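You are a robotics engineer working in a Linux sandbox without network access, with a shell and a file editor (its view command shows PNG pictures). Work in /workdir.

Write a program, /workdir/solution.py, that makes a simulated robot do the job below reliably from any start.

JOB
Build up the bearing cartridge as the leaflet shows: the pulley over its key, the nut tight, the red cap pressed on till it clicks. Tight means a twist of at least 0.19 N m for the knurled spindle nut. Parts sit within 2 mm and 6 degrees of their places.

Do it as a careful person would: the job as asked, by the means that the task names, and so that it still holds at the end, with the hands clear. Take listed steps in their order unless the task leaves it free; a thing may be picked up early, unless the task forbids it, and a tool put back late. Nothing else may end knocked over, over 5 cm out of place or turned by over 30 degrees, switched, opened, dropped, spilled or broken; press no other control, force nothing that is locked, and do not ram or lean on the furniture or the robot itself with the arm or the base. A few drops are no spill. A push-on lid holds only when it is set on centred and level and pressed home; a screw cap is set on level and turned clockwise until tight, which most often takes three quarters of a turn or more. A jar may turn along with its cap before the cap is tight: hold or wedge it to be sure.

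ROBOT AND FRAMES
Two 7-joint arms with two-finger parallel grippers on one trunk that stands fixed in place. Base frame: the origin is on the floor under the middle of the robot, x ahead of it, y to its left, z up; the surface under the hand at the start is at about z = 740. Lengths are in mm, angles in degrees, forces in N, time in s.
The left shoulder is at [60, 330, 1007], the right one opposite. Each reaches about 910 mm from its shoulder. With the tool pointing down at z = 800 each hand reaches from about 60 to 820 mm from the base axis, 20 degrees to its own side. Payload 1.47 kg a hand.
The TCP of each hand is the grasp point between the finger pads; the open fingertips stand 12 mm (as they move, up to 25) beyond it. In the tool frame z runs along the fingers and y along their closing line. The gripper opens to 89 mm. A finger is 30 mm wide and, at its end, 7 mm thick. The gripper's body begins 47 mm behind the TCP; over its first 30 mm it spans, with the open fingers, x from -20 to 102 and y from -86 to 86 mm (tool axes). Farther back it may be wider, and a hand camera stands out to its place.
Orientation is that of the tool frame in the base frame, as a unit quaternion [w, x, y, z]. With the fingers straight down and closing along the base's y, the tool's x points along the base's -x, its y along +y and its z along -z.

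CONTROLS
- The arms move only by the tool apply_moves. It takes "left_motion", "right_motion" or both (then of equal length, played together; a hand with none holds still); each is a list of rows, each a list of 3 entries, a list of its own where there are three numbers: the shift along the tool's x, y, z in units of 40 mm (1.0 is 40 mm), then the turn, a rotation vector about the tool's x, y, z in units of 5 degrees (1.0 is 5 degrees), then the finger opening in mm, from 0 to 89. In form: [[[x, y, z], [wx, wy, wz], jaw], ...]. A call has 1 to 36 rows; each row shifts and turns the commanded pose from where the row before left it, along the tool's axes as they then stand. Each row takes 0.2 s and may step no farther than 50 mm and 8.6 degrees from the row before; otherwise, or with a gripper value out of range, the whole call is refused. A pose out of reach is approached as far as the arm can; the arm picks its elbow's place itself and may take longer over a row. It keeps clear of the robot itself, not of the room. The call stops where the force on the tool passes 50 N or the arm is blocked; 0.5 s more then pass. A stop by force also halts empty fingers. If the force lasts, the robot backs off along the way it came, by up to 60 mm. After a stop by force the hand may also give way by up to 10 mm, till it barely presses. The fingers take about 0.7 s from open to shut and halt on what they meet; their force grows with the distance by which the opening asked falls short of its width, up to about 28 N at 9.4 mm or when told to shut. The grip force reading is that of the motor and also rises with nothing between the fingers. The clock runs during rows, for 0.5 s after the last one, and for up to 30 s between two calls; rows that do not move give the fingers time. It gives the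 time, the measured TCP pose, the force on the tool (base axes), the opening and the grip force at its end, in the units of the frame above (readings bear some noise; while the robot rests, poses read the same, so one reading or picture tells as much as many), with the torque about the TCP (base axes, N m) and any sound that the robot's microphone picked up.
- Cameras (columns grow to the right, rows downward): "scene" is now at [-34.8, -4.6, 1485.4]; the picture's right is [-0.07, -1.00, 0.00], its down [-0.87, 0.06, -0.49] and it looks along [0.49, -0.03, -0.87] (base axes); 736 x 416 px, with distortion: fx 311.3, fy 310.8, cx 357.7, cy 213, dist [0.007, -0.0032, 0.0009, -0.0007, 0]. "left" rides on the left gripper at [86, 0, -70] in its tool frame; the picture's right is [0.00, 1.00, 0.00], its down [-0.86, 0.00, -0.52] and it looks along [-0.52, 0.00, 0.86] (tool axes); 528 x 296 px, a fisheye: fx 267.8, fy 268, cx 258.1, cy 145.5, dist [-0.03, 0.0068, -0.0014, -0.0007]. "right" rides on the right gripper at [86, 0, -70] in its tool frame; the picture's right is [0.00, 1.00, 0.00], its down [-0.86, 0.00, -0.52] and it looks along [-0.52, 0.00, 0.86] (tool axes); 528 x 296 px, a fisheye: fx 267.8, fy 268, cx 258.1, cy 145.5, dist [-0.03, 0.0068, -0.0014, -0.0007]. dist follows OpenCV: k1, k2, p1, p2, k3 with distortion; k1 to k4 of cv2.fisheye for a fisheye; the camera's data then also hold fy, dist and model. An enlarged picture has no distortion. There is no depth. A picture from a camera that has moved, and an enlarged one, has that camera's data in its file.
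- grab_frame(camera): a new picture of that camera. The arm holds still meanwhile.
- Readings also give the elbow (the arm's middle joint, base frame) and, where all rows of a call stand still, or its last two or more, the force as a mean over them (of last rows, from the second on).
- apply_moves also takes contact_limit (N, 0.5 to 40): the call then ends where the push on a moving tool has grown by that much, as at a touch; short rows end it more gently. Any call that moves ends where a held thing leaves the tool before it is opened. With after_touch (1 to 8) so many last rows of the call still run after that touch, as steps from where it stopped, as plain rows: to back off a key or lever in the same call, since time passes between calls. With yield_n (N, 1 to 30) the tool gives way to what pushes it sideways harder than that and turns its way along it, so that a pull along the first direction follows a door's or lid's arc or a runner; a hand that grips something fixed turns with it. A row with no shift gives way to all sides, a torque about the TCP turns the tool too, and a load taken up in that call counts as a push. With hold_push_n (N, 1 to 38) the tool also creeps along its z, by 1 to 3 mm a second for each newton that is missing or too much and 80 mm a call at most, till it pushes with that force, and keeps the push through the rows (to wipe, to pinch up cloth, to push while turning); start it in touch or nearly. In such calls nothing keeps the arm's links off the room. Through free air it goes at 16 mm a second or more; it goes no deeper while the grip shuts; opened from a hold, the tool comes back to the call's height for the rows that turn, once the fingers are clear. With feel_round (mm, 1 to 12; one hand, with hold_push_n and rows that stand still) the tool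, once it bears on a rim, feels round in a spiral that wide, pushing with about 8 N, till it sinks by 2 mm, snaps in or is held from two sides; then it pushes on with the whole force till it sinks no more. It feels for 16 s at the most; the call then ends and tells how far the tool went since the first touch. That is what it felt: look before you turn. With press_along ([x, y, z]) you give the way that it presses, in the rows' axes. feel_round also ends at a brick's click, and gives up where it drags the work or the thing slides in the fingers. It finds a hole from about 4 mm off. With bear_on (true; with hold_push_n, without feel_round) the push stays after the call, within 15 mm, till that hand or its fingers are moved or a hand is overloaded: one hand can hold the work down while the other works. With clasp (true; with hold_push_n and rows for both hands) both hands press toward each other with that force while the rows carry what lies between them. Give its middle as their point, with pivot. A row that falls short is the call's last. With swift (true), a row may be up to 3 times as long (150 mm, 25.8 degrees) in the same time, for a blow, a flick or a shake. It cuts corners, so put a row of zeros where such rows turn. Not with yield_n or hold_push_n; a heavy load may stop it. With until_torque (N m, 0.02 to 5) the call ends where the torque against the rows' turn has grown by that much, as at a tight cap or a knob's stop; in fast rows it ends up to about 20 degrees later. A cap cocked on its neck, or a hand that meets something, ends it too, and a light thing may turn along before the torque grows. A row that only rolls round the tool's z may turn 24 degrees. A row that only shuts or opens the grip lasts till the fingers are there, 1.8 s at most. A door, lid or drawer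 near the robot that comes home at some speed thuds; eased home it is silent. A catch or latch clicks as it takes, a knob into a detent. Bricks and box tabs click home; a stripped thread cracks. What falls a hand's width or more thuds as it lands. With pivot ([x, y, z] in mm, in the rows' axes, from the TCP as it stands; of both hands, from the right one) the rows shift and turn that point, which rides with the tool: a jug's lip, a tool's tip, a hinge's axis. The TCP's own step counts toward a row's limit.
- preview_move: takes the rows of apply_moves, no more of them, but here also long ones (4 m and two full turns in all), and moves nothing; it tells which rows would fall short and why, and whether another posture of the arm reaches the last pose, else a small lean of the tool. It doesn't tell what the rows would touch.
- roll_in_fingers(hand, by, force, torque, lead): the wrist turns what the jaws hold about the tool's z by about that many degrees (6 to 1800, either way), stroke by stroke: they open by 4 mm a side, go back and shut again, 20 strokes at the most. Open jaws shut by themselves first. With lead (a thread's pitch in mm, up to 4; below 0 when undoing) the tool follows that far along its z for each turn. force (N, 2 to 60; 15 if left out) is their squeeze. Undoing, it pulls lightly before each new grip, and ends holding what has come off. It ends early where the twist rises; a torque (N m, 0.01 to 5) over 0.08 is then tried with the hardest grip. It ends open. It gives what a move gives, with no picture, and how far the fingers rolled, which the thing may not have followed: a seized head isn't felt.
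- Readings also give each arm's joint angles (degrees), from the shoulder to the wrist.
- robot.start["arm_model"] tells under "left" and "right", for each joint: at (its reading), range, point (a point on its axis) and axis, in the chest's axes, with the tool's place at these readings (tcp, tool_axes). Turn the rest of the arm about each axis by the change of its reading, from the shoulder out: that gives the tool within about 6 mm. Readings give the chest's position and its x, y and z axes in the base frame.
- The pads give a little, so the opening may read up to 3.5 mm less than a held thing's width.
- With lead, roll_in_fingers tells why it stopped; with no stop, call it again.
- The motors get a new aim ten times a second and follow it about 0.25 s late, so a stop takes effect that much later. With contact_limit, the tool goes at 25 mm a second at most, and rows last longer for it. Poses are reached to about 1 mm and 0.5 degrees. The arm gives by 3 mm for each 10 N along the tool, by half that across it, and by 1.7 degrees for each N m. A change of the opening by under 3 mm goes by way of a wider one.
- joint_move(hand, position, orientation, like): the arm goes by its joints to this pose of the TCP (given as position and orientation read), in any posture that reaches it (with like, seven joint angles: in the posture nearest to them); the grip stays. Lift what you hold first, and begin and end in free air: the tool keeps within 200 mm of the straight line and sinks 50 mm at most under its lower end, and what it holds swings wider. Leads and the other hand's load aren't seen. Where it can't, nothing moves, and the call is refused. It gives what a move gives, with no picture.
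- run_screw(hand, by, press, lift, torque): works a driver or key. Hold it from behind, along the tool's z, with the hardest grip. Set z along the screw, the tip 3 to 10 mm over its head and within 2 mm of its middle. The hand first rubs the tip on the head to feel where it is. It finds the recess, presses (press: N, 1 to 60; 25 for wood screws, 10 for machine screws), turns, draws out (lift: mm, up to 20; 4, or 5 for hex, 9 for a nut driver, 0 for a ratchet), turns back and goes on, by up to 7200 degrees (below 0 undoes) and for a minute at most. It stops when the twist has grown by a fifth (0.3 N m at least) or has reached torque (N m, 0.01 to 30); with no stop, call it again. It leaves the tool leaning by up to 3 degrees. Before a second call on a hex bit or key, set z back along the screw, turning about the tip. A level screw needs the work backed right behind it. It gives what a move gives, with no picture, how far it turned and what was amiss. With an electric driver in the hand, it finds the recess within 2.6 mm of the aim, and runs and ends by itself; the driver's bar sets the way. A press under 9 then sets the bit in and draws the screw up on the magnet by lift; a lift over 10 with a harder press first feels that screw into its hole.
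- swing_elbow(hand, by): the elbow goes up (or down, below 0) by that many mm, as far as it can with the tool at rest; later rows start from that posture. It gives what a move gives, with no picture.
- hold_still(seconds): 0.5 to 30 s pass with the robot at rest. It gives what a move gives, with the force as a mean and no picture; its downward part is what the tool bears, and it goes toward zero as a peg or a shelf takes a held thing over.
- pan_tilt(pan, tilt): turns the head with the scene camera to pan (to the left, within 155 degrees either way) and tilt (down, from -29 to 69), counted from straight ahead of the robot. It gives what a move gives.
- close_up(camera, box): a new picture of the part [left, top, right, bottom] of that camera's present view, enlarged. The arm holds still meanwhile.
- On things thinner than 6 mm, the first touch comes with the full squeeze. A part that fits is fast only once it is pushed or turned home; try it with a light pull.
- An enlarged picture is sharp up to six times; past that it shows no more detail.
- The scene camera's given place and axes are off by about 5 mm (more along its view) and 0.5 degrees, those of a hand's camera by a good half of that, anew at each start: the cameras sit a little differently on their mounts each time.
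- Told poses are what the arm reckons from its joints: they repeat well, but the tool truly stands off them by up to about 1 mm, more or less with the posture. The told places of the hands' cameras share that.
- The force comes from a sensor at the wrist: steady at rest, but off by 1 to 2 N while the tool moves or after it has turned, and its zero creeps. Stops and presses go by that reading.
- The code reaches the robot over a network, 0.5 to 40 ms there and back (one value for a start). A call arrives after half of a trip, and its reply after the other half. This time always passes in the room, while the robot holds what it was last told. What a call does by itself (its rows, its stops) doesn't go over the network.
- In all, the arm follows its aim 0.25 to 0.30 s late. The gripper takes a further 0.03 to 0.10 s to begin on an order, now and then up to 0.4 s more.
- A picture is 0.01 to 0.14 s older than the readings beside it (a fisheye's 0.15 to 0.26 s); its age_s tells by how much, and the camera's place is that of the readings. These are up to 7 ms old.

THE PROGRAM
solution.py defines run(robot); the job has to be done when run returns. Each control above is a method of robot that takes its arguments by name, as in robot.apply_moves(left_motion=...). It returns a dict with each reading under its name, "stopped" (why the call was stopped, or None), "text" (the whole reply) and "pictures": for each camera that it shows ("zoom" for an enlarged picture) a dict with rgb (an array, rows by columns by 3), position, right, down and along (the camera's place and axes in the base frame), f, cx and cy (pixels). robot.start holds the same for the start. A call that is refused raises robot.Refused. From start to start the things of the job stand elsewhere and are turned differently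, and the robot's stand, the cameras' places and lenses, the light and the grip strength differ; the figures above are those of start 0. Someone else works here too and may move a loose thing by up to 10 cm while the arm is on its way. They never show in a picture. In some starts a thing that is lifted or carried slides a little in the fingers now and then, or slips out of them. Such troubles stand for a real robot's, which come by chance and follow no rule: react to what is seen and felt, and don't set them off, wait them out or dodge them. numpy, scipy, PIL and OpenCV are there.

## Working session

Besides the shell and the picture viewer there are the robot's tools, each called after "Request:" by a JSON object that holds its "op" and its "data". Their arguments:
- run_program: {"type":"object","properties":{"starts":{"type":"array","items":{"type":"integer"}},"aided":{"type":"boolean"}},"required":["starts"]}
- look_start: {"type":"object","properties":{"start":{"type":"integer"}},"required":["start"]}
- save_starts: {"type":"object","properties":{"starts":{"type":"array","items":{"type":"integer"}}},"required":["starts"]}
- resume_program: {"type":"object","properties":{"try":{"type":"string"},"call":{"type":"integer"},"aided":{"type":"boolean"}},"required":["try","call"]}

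Start 0 reads:
time: 0.0
left_position: [368.9, 131.4, 1074.4]
left_orientation: [0.0, 0.0, 1.0, 0.0]
left_wrist_force: [0.0, 0.0, 0.0]
left_wrist_torque: [0.0, 0.0, 0.0]
left_width: 88.8
left_grip_force: 0.1
left_joint angles: [61.1, -23.8, -22.6, 120.5, -9.0, 81.7, -138.4]
left_elbow: [41.9, 405.1, 1294.9]
right_position: [423.5, -186.8, 1008.6]
right_orientation: [0.0, -0.001, 1.0, -0.001]
right_wrist_force: [0.0, 0.0, 0.0]
right_wrist_torque: [0.0, 0.0, 0.0]
right_width: 88.8
right_grip_force: 0.0
right_joint angles: [81.3, -28.2, -50.3, 126.1, -22.2, 74.0, -139.0]
right_elbow: [84.1, -444.0, 1281.0]
chest position: [0.2, -0.1, 1007.0]
chest axes: [[1.0, 0.0004, 0.0], [-0.0004, 1.0, 0.0], [0.0, 0.0, 1.0]]
head pan, tilt: [-3.9, 60.9]
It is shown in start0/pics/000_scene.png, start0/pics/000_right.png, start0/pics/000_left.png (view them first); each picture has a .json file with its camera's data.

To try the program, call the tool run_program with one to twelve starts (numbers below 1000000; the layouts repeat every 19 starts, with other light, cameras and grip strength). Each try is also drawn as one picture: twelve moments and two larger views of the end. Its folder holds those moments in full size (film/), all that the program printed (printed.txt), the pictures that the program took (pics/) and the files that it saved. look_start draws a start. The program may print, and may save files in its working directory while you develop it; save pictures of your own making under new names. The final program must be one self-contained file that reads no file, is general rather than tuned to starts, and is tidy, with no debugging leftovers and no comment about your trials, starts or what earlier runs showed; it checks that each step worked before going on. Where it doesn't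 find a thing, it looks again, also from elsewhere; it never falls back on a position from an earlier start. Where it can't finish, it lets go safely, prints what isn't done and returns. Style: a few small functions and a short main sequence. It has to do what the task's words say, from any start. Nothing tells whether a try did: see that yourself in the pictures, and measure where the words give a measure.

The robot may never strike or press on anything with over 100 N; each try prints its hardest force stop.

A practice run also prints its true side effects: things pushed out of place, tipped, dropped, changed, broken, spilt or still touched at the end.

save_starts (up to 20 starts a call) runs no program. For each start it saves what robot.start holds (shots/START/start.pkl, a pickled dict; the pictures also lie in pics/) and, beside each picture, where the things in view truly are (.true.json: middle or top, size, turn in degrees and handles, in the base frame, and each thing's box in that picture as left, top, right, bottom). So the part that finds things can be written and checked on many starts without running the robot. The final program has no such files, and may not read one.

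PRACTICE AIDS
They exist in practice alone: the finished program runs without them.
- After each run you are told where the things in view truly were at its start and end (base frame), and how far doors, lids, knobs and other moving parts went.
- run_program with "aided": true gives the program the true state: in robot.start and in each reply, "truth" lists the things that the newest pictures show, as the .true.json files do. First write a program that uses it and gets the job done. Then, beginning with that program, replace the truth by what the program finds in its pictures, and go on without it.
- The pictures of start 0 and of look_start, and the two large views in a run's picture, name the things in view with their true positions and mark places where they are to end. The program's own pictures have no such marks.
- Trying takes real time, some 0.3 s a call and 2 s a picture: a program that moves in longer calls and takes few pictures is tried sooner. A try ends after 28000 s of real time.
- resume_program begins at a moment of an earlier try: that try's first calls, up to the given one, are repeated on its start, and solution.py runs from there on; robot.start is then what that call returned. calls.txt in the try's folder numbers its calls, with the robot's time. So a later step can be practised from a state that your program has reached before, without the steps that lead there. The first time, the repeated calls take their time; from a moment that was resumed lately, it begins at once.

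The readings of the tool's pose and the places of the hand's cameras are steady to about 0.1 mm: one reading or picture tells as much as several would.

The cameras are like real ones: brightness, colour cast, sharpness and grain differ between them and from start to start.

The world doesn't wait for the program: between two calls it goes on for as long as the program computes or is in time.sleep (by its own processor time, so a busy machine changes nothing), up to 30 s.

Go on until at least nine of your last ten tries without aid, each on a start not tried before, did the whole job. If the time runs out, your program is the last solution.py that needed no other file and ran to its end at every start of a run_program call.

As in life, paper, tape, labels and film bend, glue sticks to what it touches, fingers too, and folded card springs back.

```bash
cd /workdir; ls -laR . | head -50; cat start0/pics/*.json; nproc; free -g; python3 -c "import cv2, numpy, scipy; print(cv2.__version__, numpy.__version__, scipy.__version__)"
```

```text
.:
total 16
drwxr-xr-x  4 agent agent 4096 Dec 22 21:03 .
drwxr-xr-x 22 root  root  4096 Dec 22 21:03 ..
drwxr-xr-x  2 agent agent 4096 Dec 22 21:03 pics
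drwxr-xr-x  3 agent agent 4096 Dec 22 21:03 start0

./pics:
total 8
drwxr-xr-x 2 agent agent 4096 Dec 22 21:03 .
drwxr-xr-x 4 agent agent 4096 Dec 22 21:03 ..

./start0:
total 12
drwxr-xr-x 3 agent agent 4096 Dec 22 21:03 .
drwxr-xr-x 4 agent agent 4096 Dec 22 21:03 ..
drwxr-xr-x 2 agent agent 4096 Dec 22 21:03 pics

./start0/pics:
total 952
drwxr-xr-x 2 agent agent   4096 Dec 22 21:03 .
drwxr-xr-x 3 agent agent   4096 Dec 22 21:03 ..
-rw-r--r-- 1 agent agent    269 Jan  1  1970 000_left.json
-rw-r--r-- 1 agent agent 241376 Jan  1  1970 000_left.png
-rw-r--r-- 1 agent agent    265 Jan  1  1970 000_right.json
-rw-r--r-- 1 agent agent 274284 Jan  1  1970 000_right.png
-rw-r--r-- 1 agent agent    274 Jan  1  1970 000_scene.json
-rw-r--r-- 1 agent agent 437672 Jan  1  1970 000_scene.png
{"position": [283.2, 132.0, 1144.1], "right": [-0.0019, 1.0, -0.0008], "down": [0.8554, 0.002, 0.5179], "along": [0.5179, 0.0004, -0.8554], "f": 267.8, "cx": 258.1, "cy": 145.5, "fy": 268.0, "dist": [-0.03, 0.0068, -0.0014, -0.0007], "model": "fisheye", "age_s": 0.249}{"position": [337.0, -186.7, 1078.6], "right": [-0.0029, 1.0, -0.0016], "down": [0.8559, 0.0033, 0.517], "along": [0.517, 0.0, -0.8559], "f": 267.8, "cx": 258.1, "cy": 145.5, "fy": 268.0, "dist": [-0.03, 0.0068, -0.0014, -0.0007], "model": "fisheye", "age_s": 0.22}{"position": [-34.8, -4.6, 1485.4], "right": [-0.0675, -0.9977, 0.0], "down": [-0.8717, 0.0589, -0.4865], "along": [0.4854, -0.0328, -0.8737], "f": 311.3, "cx": 357.7, "cy": 213.0, "fy": 310.8, "dist": [0.007, -0.0032, 0.0009, -0.0007, 0], "model": "radial", "age_s": 0.103}2
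               total        used        free      shared  buff/cache   available
Mem:               3           0           3           0           0           3
Swap:              0           0           0
4.12.0 2.3.5 1.16.1
```

View /workdir/start0/pics/000_scene.png

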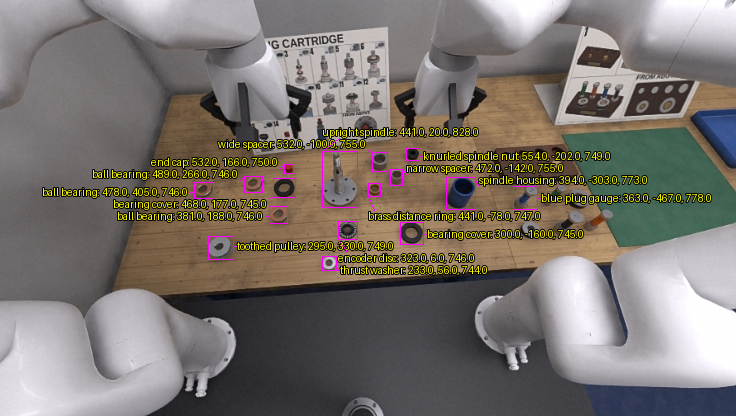

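View /workdir/start0/pics/000_right.png

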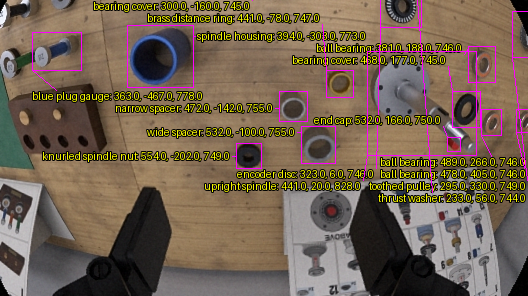

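View /workdir/start0/pics/000_left.png

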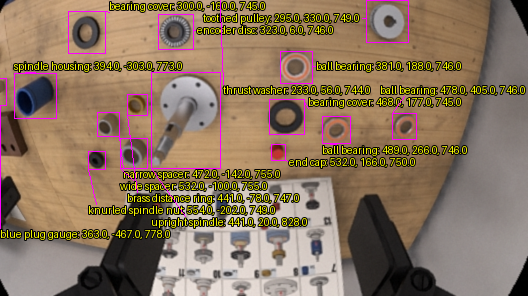

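Request:
{"op": "save_starts", "data": {"starts": [0,1,2,3,4,5,6,7,8,9,10,11,12,13,14,15,16,17,18]}}

```text
shots/0: start.pkl, pics/000_scene.true.json, pics/000_right.true.json, pics/000_left.true.json
shots/1: start.pkl, pics/000_scene.true.json, pics/000_right.true.json, pics/000_left.true.json
shots/2: start.pkl, pics/000_scene.true.json, pics/000_right.true.json, pics/000_left.true.json
shots/3: start.pkl, pics/000_scene.true.json, pics/000_right.true.json, pics/000_left.true.json
shots/4: start.pkl, pics/000_scene.true.json, pics/000_right.true.json, pics/000_left.true.json
shots/5: start.pkl, pics/000_scene.true.json, pics/000_right.true.json, pics/000_left.true.json
shots/6: start.pkl, pics/000_scene.true.json, pics/000_right.true.json, pics/000_left.true.json
shots/7: start.pkl, pics/000_scene.true.json, pics/000_right.true.json, pics/000_left.true.json
shots/8: start.pkl, pics/000_scene.true.json, pics/000_right.true.json, pics/000_left.true.json
shots/9: start.pkl, pics/000_scene.true.json, pics/000_right.true.json, pics/000_left.true.json
shots/10: start.pkl, pics/000_scene.true.json, pics/000_right.true.json, pics/000_left.true.json
shots/11: start.pkl, pics/000_scene.true.json, pics/000_right.true.json, pics/000_left.true.json
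shots/12: start.pkl, pics/000_scene.true.json, pics/000_right.true.json, pics/000_left.true.json
shots/13: start.pkl, pics/000_scene.true.json, pics/000_right.true.json, pics/000_left.true.json
shots/14: start.pkl, pics/000_scene.true.json, pics/000_right.true.json, pics/000_left.true.json
shots/15: start.pkl, pics/000_scene.true.json, pics/000_right.true.json, pics/000_left.true.json
shots/16: start.pkl, pics/000_scene.true.json, pics/000_right.true.json, pics/000_left.true.json
shots/17: start.pkl, pics/000_scene.true.json, pics/000_right.true.json, pics/000_left.true.json
shots/18: start.pkl, pics/000_scene.true.json, pics/000_right.true.json, pics/000_left.true.json
```

Request:
{"op": "look_start", "data": {"start": 1}}

```text
time: 0.0
left_position: [423.1, 187.7, 1073.5]
left_orientation: [0.0, 0.0, 1.0, 0.0]
left_wrist_force: [0.0, 0.0, 0.0]
left_wrist_torque: [0.0, 0.0, 0.0]
left_width: 89.0
left_grip_force: 0.0
left_joint angles: [38.5, -17.9, -14.4, 117.0, -4.5, 80.4, -154.4]
left_elbow: [34.9, 365.9, 1301.1]
right_position: [422.4, -188.6, 1059.3]
right_orientation: [0.001, 0.0, 1.0, 0.0]
right_wrist_force: [0.0, 0.0, 0.0]
right_wrist_torque: [0.0, 0.0, 0.0]
right_width: 89.0
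right_grip_force: 0.1
right_joint angles: [82.1, -29.2, -47.9, 118.8, -21.5, 82.4, -138.9]
right_elbow: [83.0, -447.1, 1280.2]
chest position: [0.1, 0.1, 1007.0]
chest axes: [[1.0, 0.0004, 0.0], [-0.0004, 1.0, 0.0], [0.0, 0.0, 1.0]]
head pan, tilt: [2.8, 56.0]
pictures: runs/002_start1/pics/000_scene.png, runs/002_start1/pics/000_right.png, runs/002_start1/pics/000_left.png
```

```bash
cd /workdir; cat shots/0/pics/000_scene.true.json; echo; python3 -c "
import pickle
d=pickle.load(open('shots/0/start.pkl','rb'))
for k,v in d.items():
    if k!='pictures': print(k, v)
for k,v in d['pictures'].items():
    print(k, {a:(b if a!='rgb' else b.shape) for a,b in v.items()})
"
```

```text
{"time_s": 0.0, "things": [{"name": "bearing cover", "centre": [468.0, 177.0, 745.0], "size": [58.0, 58.0, 10.0], "yaw": -77.0, "tilt": 0, "foot_top_z": [740.0, 750.0], "box": [273, 178, 295, 197]}, {"name": "ball bearing", "centre": [489.0, 266.0, 746.0], "size": [47.0, 47.0, 12.0], "yaw": -169.0, "tilt": 0, "foot_top_z": [740.0, 752.0], "box": [244, 176, 262, 192]}, {"name": "ball bearing", "centre": [478.0, 405.0, 746.0], "size": [47.0, 47.0, 12.0], "yaw": -68.0, "tilt": 0, "foot_top_z": [740.0, 752.0], "box": [194, 182, 213, 198]}, {"name": "narrow spacer", "centre": [472.0, -142.0, 755.0], "size": [32.0, 32.0, 30.0], "yaw": -120.0, "tilt": 0, "foot_top_z": [740.0, 770.0], "box": [390, 169, 402, 185]}, {"name": "wide spacer", "centre": [532.0, -100.0, 755.0], "size": [46.0, 46.0, 30.0], "yaw": 90.0, "tilt": 0, "foot_top_z": [740.0, 770.0], "box": [372, 152, 387, 171]}, {"name": "ball bearing", "centre": [381.0, 188.0, 746.0], "size": [47.0, 47.0, 12.0], "yaw": -173.0, "tilt": 0, "foot_top_z": [740.0, 752.0], "box": [269, 206, 287, 223]}, {"name": "spindle housing", "centre": [394.0, -303.0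, 773.0], "size": [58.0, 58.0, 67.0], "yaw": 91.0, "tilt": 0, "foot_top_z": [740.0, 807.0], "box": [446, 177, 475, 209]}, {"name": "brass distance ring", "centre": [441.0, -78.0, 747.0], "size": [32.0, 32.0, 14.0], "yaw": -86.0, "tilt": 0, "foot_top_z": [740.0, 754.0], "box": [368, 183, 380, 196]}, {"name": "bearing cover", "centre": [300.0, -160.0, 745.0], "size": [58.0, 58.0, 10.0], "yaw": -38.0, "tilt": 0, "foot_top_z": [740.0, 750.0], "box": [400, 222, 423, 244]}, {"name": "toothed pulley", "centre": [295.0, 330.0, 749.0], "size": [52.0, 52.0, 18.0], "yaw": -171.0, "tilt": 0, "foot_top_z": [740.0, 758.0], "box": [208, 236, 233, 259]}, {"name": "encoder disc", "centre": [323.0, 6.0, 746.0], "size": [50.0, 50.0, 12.0], "yaw": 121.0, "tilt": 0, "foot_top_z": [740.0, 752.0], "box": [338, 221, 357, 239]}, {"name": "thrust washer", "centre": [233.0, 56.0, 744.0], "size": [34.0, 34.0, 8.0], "yaw": 122.0, "tilt": 0, "foot_top_z": [740.0, 748.0], "box": [322, 256, 336, 270]}, {"name": "knurled spindle nut", "centre": [554.0, -202.0, 749.0], "size": [38.0, 38.0, 17.0], "yaw": 162.0, "tilt": 0, "foot_top_z": [740.0, 757.0], "box": [406, 148, 419, 160]}, {"name": "end cap", "centre": [532.0, 166.0, 750.0], "size": [22.0, 22.0, 20.0], "yaw": 168.0, "tilt": 0, "foot_top_z": [740.0, 760.0], "box": [284, 164, 293, 173]}, {"name": "upright spindle", "centre": [441.0, 20.0, 828.0], "size": [96.0, 96.0, 176.0], "yaw": -90.0, "tilt": 0, "foot_top_z": [740.0, 916.0], "box": [322, 151, 357, 207]}, {"name": "blue plug gauge", "centre": [363.0, -467.0, 778.0], "size": [28.0, 28.0, 76.0], "yaw": -84.0, "tilt": 0, "foot_top_z": [740.0, 816.0], "box": [513, 186, 537, 209]}]}
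stopped None
text time: 0.0
left_position: [368.9, 131.4, 1074.4]
left_orientation: [0.0, 0.0, 1.0, 0.0]
left_wrist_force: [0.0, 0.0, 0.0]
left_wrist_torque: [0.0, 0.0, 0.0]
left_width: 88.8
left_grip_force: 0.1
left_joint angles: [61.1, -23.8, -22.6, 120.5, -9.0, 81.7, -138.4]
left_elbow: [41.9, 405.1, 1294.9]
right_position: [423.5, -186.8, 1008.6]
right_orientation: [0.0, -0.001, 1.0, -0.001]
right_wrist_force: [0.0, 0.0, 0.0]
right_wrist_torque: [0.0, 0.0, 0.0]
right_width: 88.8
right_grip_force: 0.0
right_joint angles: [81.3, -28.2, -50.3, 126.1, -22.2, 74.0, -139.0]
right_elbow: [84.1, -444.0, 1281.0]
chest position: [0.2, -0.1, 1007.0]
chest axes: [[1.0, 0.0004, 0.0], [-0.0004, 1.0, 0.0], [0.0, 0.0, 1.0]]
head pan, tilt: [-3.9, 60.9]
time 0.0
left_position [368.9, 131.4, 1074.4]
left_orientation [0.0, 0.0, 1.0, 0.0]
left_wrist_force [0.0, 0.0, 0.0]
left_wrist_torque [0.0, 0.0, 0.0]
left_width 88.8
left_grip_force 0.1
left_joint angles [61.1, -23.8, -22.6, 120.5, -9.0, 81.7, -138.4]
left_elbow [41.9, 405.1, 1294.9]
right_position [423.5, -186.8, 1008.6]
right_orientation [0.0, -0.001, 1.0, -0.001]
right_wrist_force [0.0, 0.0, 0.0]
right_wrist_torque [0.0, 0.0, 0.0]
right_width 88.8
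right_grip_force 0.0
right_joint angles [81.3, -28.2, -50.3, 126.1, -22.2, 74.0, -139.0]
right_elbow [84.1, -444.0, 1281.0]
chest position [0.2, -0.1, 1007.0]
chest axes [[1.0, 0.0004, 0.0], [-0.0004, 1.0, 0.0], [0.0, 0.0, 1.0]]
head pan, tilt [-3.9, 60.9]
arm_model {'left': {'at': [61.1, -23.81, -22.64, 120.51, -9.03, 81.73, -138.45], 'range': [[-175.0, 175.0], [-116.0, 118.0], [-175.0, 175.0], [-3.0, 181.0], [-175.0, 175.0], [-95.0, 178.0], [-175.0, 175.0]], 'point': [[60.0, 330.0, 0.0], [60.0, 330.0, 0.0], [2.8, 433.5, 268.1], [42.0, 404.5, 287.6], [312.0, 181.6, 314.2], [312.0, 181.6, 314.2], [368.9, 131.2, 217.3]], 'axis': [[0.0, 0.0, -1.0], [0.8755, 0.4832, 0.0], [0.1951, -0.3534, -0.9149], [0.6379, 0.7543, -0.1554], [-0.7409, 0.6561, 0.1435], [0.663, 0.7486, 0.0001], [-0.0004, 0.0003, 1.0]], 'slides': [False, False, False, False, False, False, False], 'tcp': [369.0, 131.1, 67.5], 'tool_axes': [[-1.0, -0.0004, -0.0004], [-0.0004, 1.0, -0.0003], [0.0004, -0.0003, -1.0]]}, 'right': {'at': [81.35, -28.16, -50.33, 126.14, -22.23, 74.01, -139.02], 'range': [[-175.0, 175.0], [-116.0, 118.0], [-175.0, 175.0], [-3.0, 181.0], [-175.0, 175.0], [-95.0, 178.0], [-175.0, 175.0]], 'point': [[60.0, -330.0, 0.0], [60.0, -330.0, 0.0], [39.2, -466.7, 258.3], [83.6, -443.6, 274.1], [366.1, -236.5, 248.3], [366.1, -236.5, 248.3], [423.3, -186.7, 151.3]], 'axis': [[0.0, 0.0, 1.0], [-0.9886, 0.1504, 0.0], [-0.071, -0.4666, 0.8816], [-0.529, 0.7669, 0.3633], [0.7248, 0.631, -0.2766], [-0.6566, 0.7542, -0.0003], [-0.0008, -0.001, -1.0]], 'slides': [False, False, False, False, False, False, False], 'tcp': [423.2, -186.9, 1.5], 'tool_axes': [[-1.0, -0.0012, 0.0008], [-0.0012, 1.0, -0.001], [-0.0008, -0.001, -1.0]]}}
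scene {'position': array([ -34.8,   -4.6, 1485.4]), 'right': array([-0.0675, -0.9977,  0.    ]), 'down': array([-0.8717,  0.0589, -0.4865]), 'along': array([ 0.4854, -0.0328, -0.8737]), 'f': 311.3, 'cx': 357.7, 'cy': 213.0, 'fy': 310.8, 'dist': array([ 0.007 , -0.0032,  0.0009, -0.0007,  0.    ]), 'model': 'radial', 'age_s': 0.103, 'rgb': (416, 736, 3)}
right {'position': array([ 337. , -186.7, 1078.6]), 'right': array([-0.0029,  1.    , -0.0016]), 'down': array([0.8559, 0.0033, 0.517 ]), 'along': array([ 0.517 ,  0.    , -0.8559]), 'f': 267.8, 'cx': 258.1, 'cy': 145.5, 'fy': 268.0, 'dist': array([-0.03  ,  0.0068, -0.0014, -0.0007]), 'model': 'fisheye', 'age_s': 0.22, 'rgb': (296, 528, 3)}
left {'position': array([ 283.2,  132. , 1144.1]), 'right': array([-1.9e-03,  1.0e+00, -8.0e-04]), 'down': array([0.8554, 0.002 , 0.5179]), 'along': array([ 5.179e-01,  4.000e-04, -8.554e-01]), 'f': 267.8, 'cx': 258.1, 'cy': 145.5, 'fy': 268.0, 'dist': array([-0.03  ,  0.0068, -0.0014, -0.0007]), 'model': 'fisheye', 'age_s': 0.249, 'rgb': (296, 528, 3)}
```

View /workdir/runs/002_start1/pics/000_scene.png

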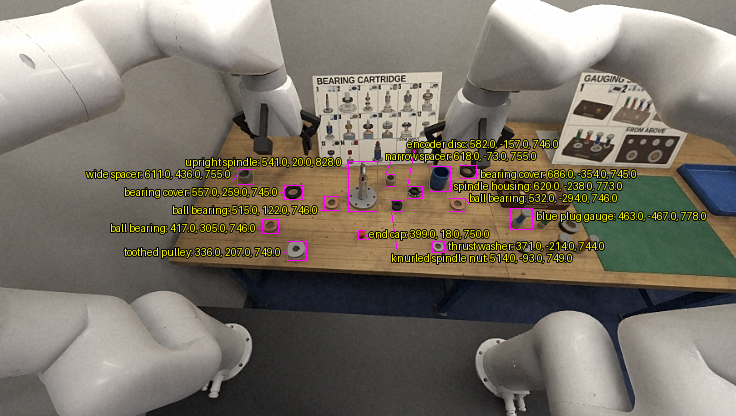

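```bash
cd /workdir; cat > solution.py <<'EOF'
from PIL import Image
def run(robot):
    boxes = {'all':[305,65,450,175],'a':[310,82,378,125],'b':[374,82,444,125],'c':[310,108,378,148],'d':[374,108,444,148],'e':[310,132,378,172],'f':[370,132,440,172],'sp':[330,155,400,215]}
    for k,b in boxes.items():
        r = robot.close_up(camera='scene', box=b)
        p = r['pictures']['zoom']
        print(k, p['rgb'].shape, {a:v for a,v in p.items() if a!='rgb'})
    print(r['text'])
EOF
python3 - <<'EOF'
import json,glob
for s in range(19):
    d=json.load(open(f'/workdir/shots/{s}/pics/000_scene.true.json'))
    print(s, '; '.join(f"{t['name'].split()[-1][:5] if 'spacer' not in t['name'] else t['name'][:4]} {int(t['centre'][0])},{int(t['centre'][1])}"+(f" yaw{t['yaw']} z{t['foot_top_z']}" if 'upright' in t['name'] else '')+(f" TILT{t['tilt']}" if t['tilt'] else '') for t in d['things']))
import collections
c=collections.Counter()
for s in range(19):
    d=json.load(open(f'/workdir/shots/{s}/pics/000_scene.true.json'))
    for t in d['things']: c[(t['name'],tuple(t['size']),tuple(t.keys()))]+=1
for k,v in sorted(c.items()): print(k[:2],v, len(k[2]))
EOF
```

```text
0 cover 468,177; beari 489,266; beari 478,405; narr 472,-142; wide 532,-100; beari 381,188; housi 394,-303; ring 441,-78; cover 300,-160; pulle 295,330; disc 323,6; washe 233,56; nut 554,-202; cap 532,166; spind 441,20 yaw-90.0 z[740.0, 916.0]; gauge 363,-467
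1 cover 557,259; beari 417,305; beari 515,122; narr 618,-73; wide 611,436; beari 532,-294; housi 620,-238; ring 631,22; cover 686,-354; pulle 336,207; disc 582,-157; washe 371,-214; nut 514,-93; cap 399,18; spind 541,20 yaw-90.0 z[740.0, 916.0]; gauge 463,-467
2 cover 785,334; beari 544,150; beari 576,454; narr 633,-283; wide 701,429; beari 712,-28; housi 530,-97; ring 644,209; cover 759,-275; pulle 576,307; disc 496,73; washe 638,-118; nut 434,-177; cap 660,288; gauge 563,-367; gauge 483,-367
3 cover 665,266; beari 561,300; beari 594,395; narr 658,-82; wide 735,158; beari 494,-140; housi 444,-277; ring 534,105; cover 637,-158; pulle 460,112; disc 637,-285; washe 659,139; nut 497,-19; cap 533,45; spind 641,20 yaw-90.0 z[740.0, 916.0]
4 cover 484,404; beari 686,225; beari 410,283; narr 451,-384; wide 498,252; beari 397,-281; housi 609,-360; ring 551,62; cover 475,-202; pulle 395,139; disc 318,-39; washe 521,-327; nut 380,-208; cap 451,54; spind 491,-30 yaw-90.0 z[740.0, 916.0]; leafl 753,-56
5 cover 371,208; beari 476,347; beari 344,70; narr 599,-102; wide 498,128; beari 500,-162; housi 485,-283; ring 645,372; cover 594,-222; pulle 709,250; disc 408,-26; washe 395,-260; nut 646,-359; cap 639,25; spind 541,20 yaw-90.0 z[740.0, 916.0]; gauge 463,-467
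6 cover 269,124; beari 517,500; beari 316,280; narr 299,-87; wide 475,407; beari 238,-224; housi 499,-188; ring 386,205; cover 496,-65; pulle 271,32; disc 403,-212; washe 528,18; nut 391,-118; cap 305,405; spind 441,70 yaw-90.0 z[740.0, 916.0]; leafl 677,49
7 cover 516,217; beari 447,492; beari 421,172; narr 290,78; wide 494,416; beari 502,-127; housi 331,-44; ring 371,264; cover 472,-256; pulle 373,334; disc 658,-162; washe 335,-185; nut 574,-71; cap 598,9; spind 491,70 yaw-90.0 z[740.0, 916.0]; leafl 744,125
8 cover 505,419; beari 344,-57; beari 366,285; narr 252,-241; wide 412,186; beari 300,64; housi 363,-385; ring 441,253; cover 525,-104; pulle 286,195; disc 474,-221; washe 523,66; nut 378,-140; cap 304,120; spind 441,20 yaw-90.0 z[740.0, 916.0]; leafl 722,54
9 cover 507,137; beari 274,106; beari 331,344; narr 246,-185; wide 530,442; beari 473,-359; housi 518,-114; ring 362,-216; cover 414,134; pulle 268,241; disc 358,-400; washe 341,-5; nut 530,-213; cap 386,277; spind 441,20 yaw-90.0 z[740.0, 916.0]; leafl 691,18
10 cover 468,140; beari 493,46; beari 485,-179; narr 357,-18; wide 615,240; beari 374,-356; housi 556,-449; ring 274,172; cover 327,-214; pulle 391,266; disc 616,-174; washe 578,12; nut 491,-357; cap 592,314; spind 491,-80 yaw-90.0 z[740.0, 916.0]; leafl 772,-76
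11 cover 281,250; beari 397,225; beari 317,-96; narr 548,-147; wide 309,159; beari 250,-336; housi 356,-363; ring 455,199; cover 605,-336; pulle 259,38; disc 382,-226; washe 531,-259; nut 329,-23; cap 342,83; spind 441,-30 yaw-90.0 z[740.0, 916.0]; gauge 363,-517
12 cover 492,291; beari 299,34; beari 454,178; narr 360,-197; wide 514,-218; beari 394,-293; housi 460,-479; ring 459,77; cover 329,-472; pulle 619,187; disc 603,-437; washe 529,-350; nut 369,-132; cap 364,254; spind 491,-80 yaw-90.0 z[740.0, 916.0]; leafl 761,-143
13 cover 376,-9; beari 419,211; beari 549,-127; narr 310,-108; wide 506,95; beari 416,-229; housi 650,-330; ring 518,240; cover 502,-344; pulle 442,354; disc 377,-313; washe 431,-126; nut 294,-272; cap 607,-54; spind 491,-30 yaw-90.0 z[740.0, 916.0]; gauge 413,-517
14 cover 432,225; beari 299,-28; beari 463,422; narr 242,42; wide 380,-110; beari 624,-342; housi 698,-218; ring 518,138; cover 320,-339; pulle 469,321; disc 537,25; washe 270,-157; nut 308,-259; cap 338,45; spind 441,20 yaw-90.0 z[740.0, 916.0]; gauge 363,-467
15 cover 550,192; beari 460,376; beari 488,47; narr 686,-414; wide 828,216; beari 425,-341; housi 662,-214; ring 436,-26; cover 700,-27; pulle 727,300; disc 551,-166; washe 432,135; nut 408,-122; cap 568,89; spind 591,-30 yaw-90.0 z[740.0, 916.0]; gauge 513,-517
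16 cover 558,63; beari 301,-43; beari 445,269; narr 334,-210; wide 587,172; beari 382,-64; housi 672,-348; ring 361,289; cover 388,55; pulle 554,347; disc 466,-310; washe 475,-196; nut 322,-273; cap 292,221; gauge 413,-517; spind 491,-30 yaw-90.0 z[740.0, 916.0]
17 cover 293,63; beari 416,261; beari 531,204; narr 387,164; wide 567,323; beari 331,-187; housi 452,-128; ring 383,356; cover 419,-266; pulle 268,221; disc 548,-257; washe 366,-24; nut 289,-262; cap 381,434; spind 441,70 yaw-90.0 z[740.0, 916.0]; gauge 363,-417
18 cover 742,323; beari 460,170; beari 644,138; narr 387,-364; wide 637,274; beari 844,-327; housi 419,-224; ring 683,25; cover 450,-34; pulle 572,360; disc 697,-301; washe 496,-316; nut 594,-157; cap 396,95; spind 591,-30 yaw-90.0 z[740.0, 916.0]
('ball bearing', (47.0, 47.0, 12.0)) 1 6
('ball bearing', (47.0, 47.0, 12.0)) 56 7
('bearing cover', (58.0, 58.0, 10.0)) 1 6
('bearing cover', (58.0, 58.0, 10.0)) 37 7
('blue plug gauge', (28.0, 28.0, 76.0)) 10 7
('brass distance ring', (32.0, 32.0, 14.0)) 1 6
('brass distance ring', (32.0, 32.0, 14.0)) 18 7
('encoder disc', (50.0, 50.0, 12.0)) 19 7
('end cap', (22.0, 22.0, 20.0)) 1 6
('end cap', (22.0, 22.0, 20.0)) 18 7
('knurled spindle nut', (38.0, 38.0, 17.0)) 19 7
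('leaflet', (420.0, 193.0, 265.0)) 7 7
('narrow spacer', (32.0, 32.0, 30.0)) 1 6
('narrow spacer', (32.0, 32.0, 30.0)) 18 7
('small ring gauge', (43.0, 43.0, 16.0)) 1 7
('spindle housing', (58.0, 58.0, 67.0)) 19 7
('thrust washer', (34.0, 34.0, 8.0)) 19 7
('toothed pulley', (52.0, 52.0, 18.0)) 19 7
('upright spindle', (96.0, 96.0, 176.0)) 18 7
('wide spacer', (46.0, 46.0, 30.0)) 19 7
```

Request:
{"op": "run_program", "data": {"starts": [1]}}

```text
start 1: the program ran to its end; ended at 0 s after 8 calls; force stops 0; side effects: none; picture: runs/003_start1/film.png
truly, at the start (base frame, mm): bearing cover middle [557.0, 259.0, 745.0], turned -1.0 degrees; ball bearing middle [417.0, 305.0, 746.0], turned 14.0 degrees; ball bearing middle [515.0, 122.0, 746.0], turned -112.0 degrees; narrow spacer middle [618.0, -73.0, 755.0], turned -105.0 degrees; wide spacer middle [611.0, 436.0, 755.0], turned -67.0 degrees; ball bearing middle [532.0, -294.0, 746.0], turned -15.0 degrees; spindle housing middle [620.0, -238.0, 773.0], turned -111.0 degrees; brass distance ring middle [631.0, 22.0, 747.0], turned 166.0 degrees; bearing cover middle [686.0, -354.0, 745.0], turned 37.0 degrees; toothed pulley middle [336.0, 207.0, 749.0], turned 3.0 degrees; encoder disc middle [582.0, -157.0, 746.0], turned 88.0 degrees; thrust washer middle [371.0, -214.0, 744.0], turned 26.0 degrees; knurled spindle nut middle [514.0, -93.0, 749.0], turned 109.0 degrees; end cap middle [399.0, 18.0, 750.0], turned 69.0 degrees; upright spindle middle [541.0, 20.0, 828.0], turned -90.0 degrees; blue plug gauge middle [463.0, -467.0, 778.0], turned -84.0 degrees
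truly, at the end (base frame, mm): bearing cover middle [557.0, 259.0, 745.0], turned -1.0 degrees; ball bearing middle [417.0, 305.0, 746.0], turned 14.0 degrees; ball bearing middle [515.0, 122.0, 746.0], turned -112.0 degrees; narrow spacer middle [618.0, -73.0, 755.0], turned -105.0 degrees; wide spacer middle [611.0, 436.0, 755.0], turned -67.0 degrees; ball bearing middle [532.0, -294.0, 746.0], turned -15.0 degrees; spindle housing middle [620.0, -238.0, 773.0], turned -111.0 degrees; brass distance ring middle [631.0, 22.0, 747.0], turned 166.0 degrees; bearing cover middle [686.0, -354.0, 745.0], turned 37.0 degrees; toothed pulley middle [336.0, 207.0, 749.0], turned 3.0 degrees; encoder disc middle [582.0, -157.0, 746.0], turned 88.0 degrees; thrust washer middle [371.0, -214.0, 744.0], turned 26.0 degrees; knurled spindle nut middle [514.0, -93.0, 749.0], turned 109.0 degrees; end cap middle [399.0, 18.0, 750.0], turned 69.0 degrees; upright spindle middle [541.0, 20.0, 828.0], turned -90.0 degrees; blue plug gauge middle [463.0, -467.0, 778.0], turned -84.0 degrees
all (416, 736, 3) {'position': array([ -29.1,    3.6, 1491.4]), 'right': array([ 0.0493, -0.9988,  0.    ]), 'down': array([-0.8281, -0.0409, -0.5591]), 'along': array([ 0.5585,  0.0275, -0.8291]), 'f': 1039.9, 'cx': 293.1, 'cy': 559.5, 'age_s': 0.029}
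a (416, 736, 3) {'position': array([ -29.1,    3.6, 1491.4]), 'right': array([ 0.0492, -0.9988,  0.    ]), 'down': array([-0.8281, -0.0408, -0.5592]), 'along': array([ 0.5585,  0.0275, -0.8291]), 'f': 2662.3, 'cx': 500.1, 'cy': 1268.1, 'age_s': 0.026}
b (416, 736, 3) {'position': array([ -29.1,    3.6, 1491.4]), 'right': array([ 0.0491, -0.9988,  0.    ]), 'down': array([-0.8281, -0.0407, -0.5592]), 'along': array([ 0.5585,  0.0275, -0.8291]), 'f': 2657.2, 'cx': -127.4, 'cy': 1266.4, 'age_s': 0.023}
c (416, 736, 3) {'position': array([ -29.1,    3.5, 1491.4]), 'right': array([ 0.0491, -0.9988,  0.    ]), 'down': array([-0.8281, -0.0407, -0.5592]), 'along': array([ 0.5585,  0.0275, -0.8291]), 'f': 2862.0, 'cx': 510.1, 'cy': 1092.8, 'age_s': 0.043}
d (416, 736, 3) {'position': array([ -29.1,    3.5, 1491.4]), 'right': array([ 0.0491, -0.9988,  0.    ]), 'down': array([-0.8281, -0.0407, -0.5592]), 'along': array([ 0.5585,  0.0275, -0.8291]), 'f': 2862.0, 'cx': -165.5, 'cy': 1092.8, 'age_s': 0.039}
e (416, 736, 3) {'position': array([ -29.1,    3.5, 1491.4]), 'right': array([ 0.0491, -0.9988,  0.    ]), 'down': array([-0.8281, -0.0407, -0.5592]), 'along': array([ 0.5585,  0.0275, -0.8291]), 'f': 2856.1, 'cx': 509.7, 'cy': 841.4, 'age_s': 0.036}
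f (416, 736, 3) {'position': array([ -29.1,    3.5, 1491.4]), 'right': array([ 0.0491, -0.9988,  0.    ]), 'down': array([-0.8281, -0.0407, -0.5592]), 'along': array([ 0.5585,  0.0275, -0.8291]), 'f': 2862.0, 'cx': -123.9, 'cy': 843.2, 'age_s': 0.022}
sp (416, 736, 3) {'position': array([ -29.1,    3.5, 1491.4]), 'right': array([ 0.0491, -0.9988,  0.    ]), 'down': array([-0.8281, -0.0407, -0.5592]), 'along': array([ 0.5585,  0.0275, -0.8291]), 'f': 1905.4, 'cx': 317.1, 'cy': 402.1, 'age_s': 0.042}
6.92 times; it has an f, cx and cy of its own
```

```bash
cd /workdir; ls runs/003_start1 runs/003_start1/pics; cat shots/1/pics/000_scene.true.json | head -c 900; cat > mont.py <<'EOF'
import sys
from PIL import Image
def mont(files,out,cols=2,scale=1.0):
    ims=[Image.open(f).convert('RGB') for f in files]
    ims=[i.resize((int(i.width*scale),int(i.height*scale)),Image.LANCZOS) for i in ims]
    w=max(i.width for i in ims);h=max(i.height for i in ims)
    rows=(len(ims)+cols-1)//cols
    M=Image.new('RGB',(w*cols,h*rows))
    for k,i in enumerate(ims): M.paste(i,((k%cols)*w,(k//cols)*h))
    M.save(out)
if __name__=='__main__':
    mont(sys.argv[4:],sys.argv[1],int(sys.argv[2]),float(sys.argv[3]))
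EOF
python3 mont.py /tmp/m.png 2 1.0 runs/003_start1/pics/*zoom.png
```

```text
runs/003_start1:
calls.txt
film
film.png
pics
printed.txt
solution.py

runs/003_start1/pics:
000_left.json
000_left.png
000_right.json
000_right.png
000_scene.json
000_scene.png
001_zoom.json
001_zoom.png
002_zoom.json
002_zoom.png
003_zoom.json
003_zoom.png
004_zoom.json
004_zoom.png
005_zoom.json
005_zoom.png
006_zoom.json
006_zoom.png
007_zoom.json
007_zoom.png
008_zoom.json
008_zoom.png
{"time_s": 0.0, "things": [{"name": "bearing cover", "centre": [557.0, 259.0, 745.0], "size": [58.0, 58.0, 10.0], "yaw": -1.0, "tilt": 0, "foot_top_z": [740.0, 750.0], "box": [284, 185, 302, 199]}, {"name": "ball bearing", "centre": [417.0, 305.0, 746.0], "size": [47.0, 47.0, 12.0], "yaw": 14.0, "tilt": 0, "foot_top_z": [740.0, 752.0], "box": [262, 219, 278, 233]}, {"name": "ball bearing", "centre": [515.0, 122.0, 746.0], "size": [47.0, 47.0, 12.0], "yaw": -112.0, "tilt": 0, "foot_top_z": [740.0, 752.0], "box": [324, 196, 339, 210]}, {"name": "narrow spacer", "centre": [618.0, -73.0, 755.0], "size": [32.0, 32.0, 30.0], "yaw": -105.0, "tilt": 0, "foot_top_z": [740.0, 770.0], "box": [385, 174, 395, 186]}, {"name": "wide spacer", "centre": [611.0, 436.0, 755.0], "size": [46.0, 46.0, 30.0], "yaw": -67.0, "tilt": 0, "foot_top_z": [740.0, 770.0], "box": [237, 169, 253, 184]}, {"name": "ball be
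```

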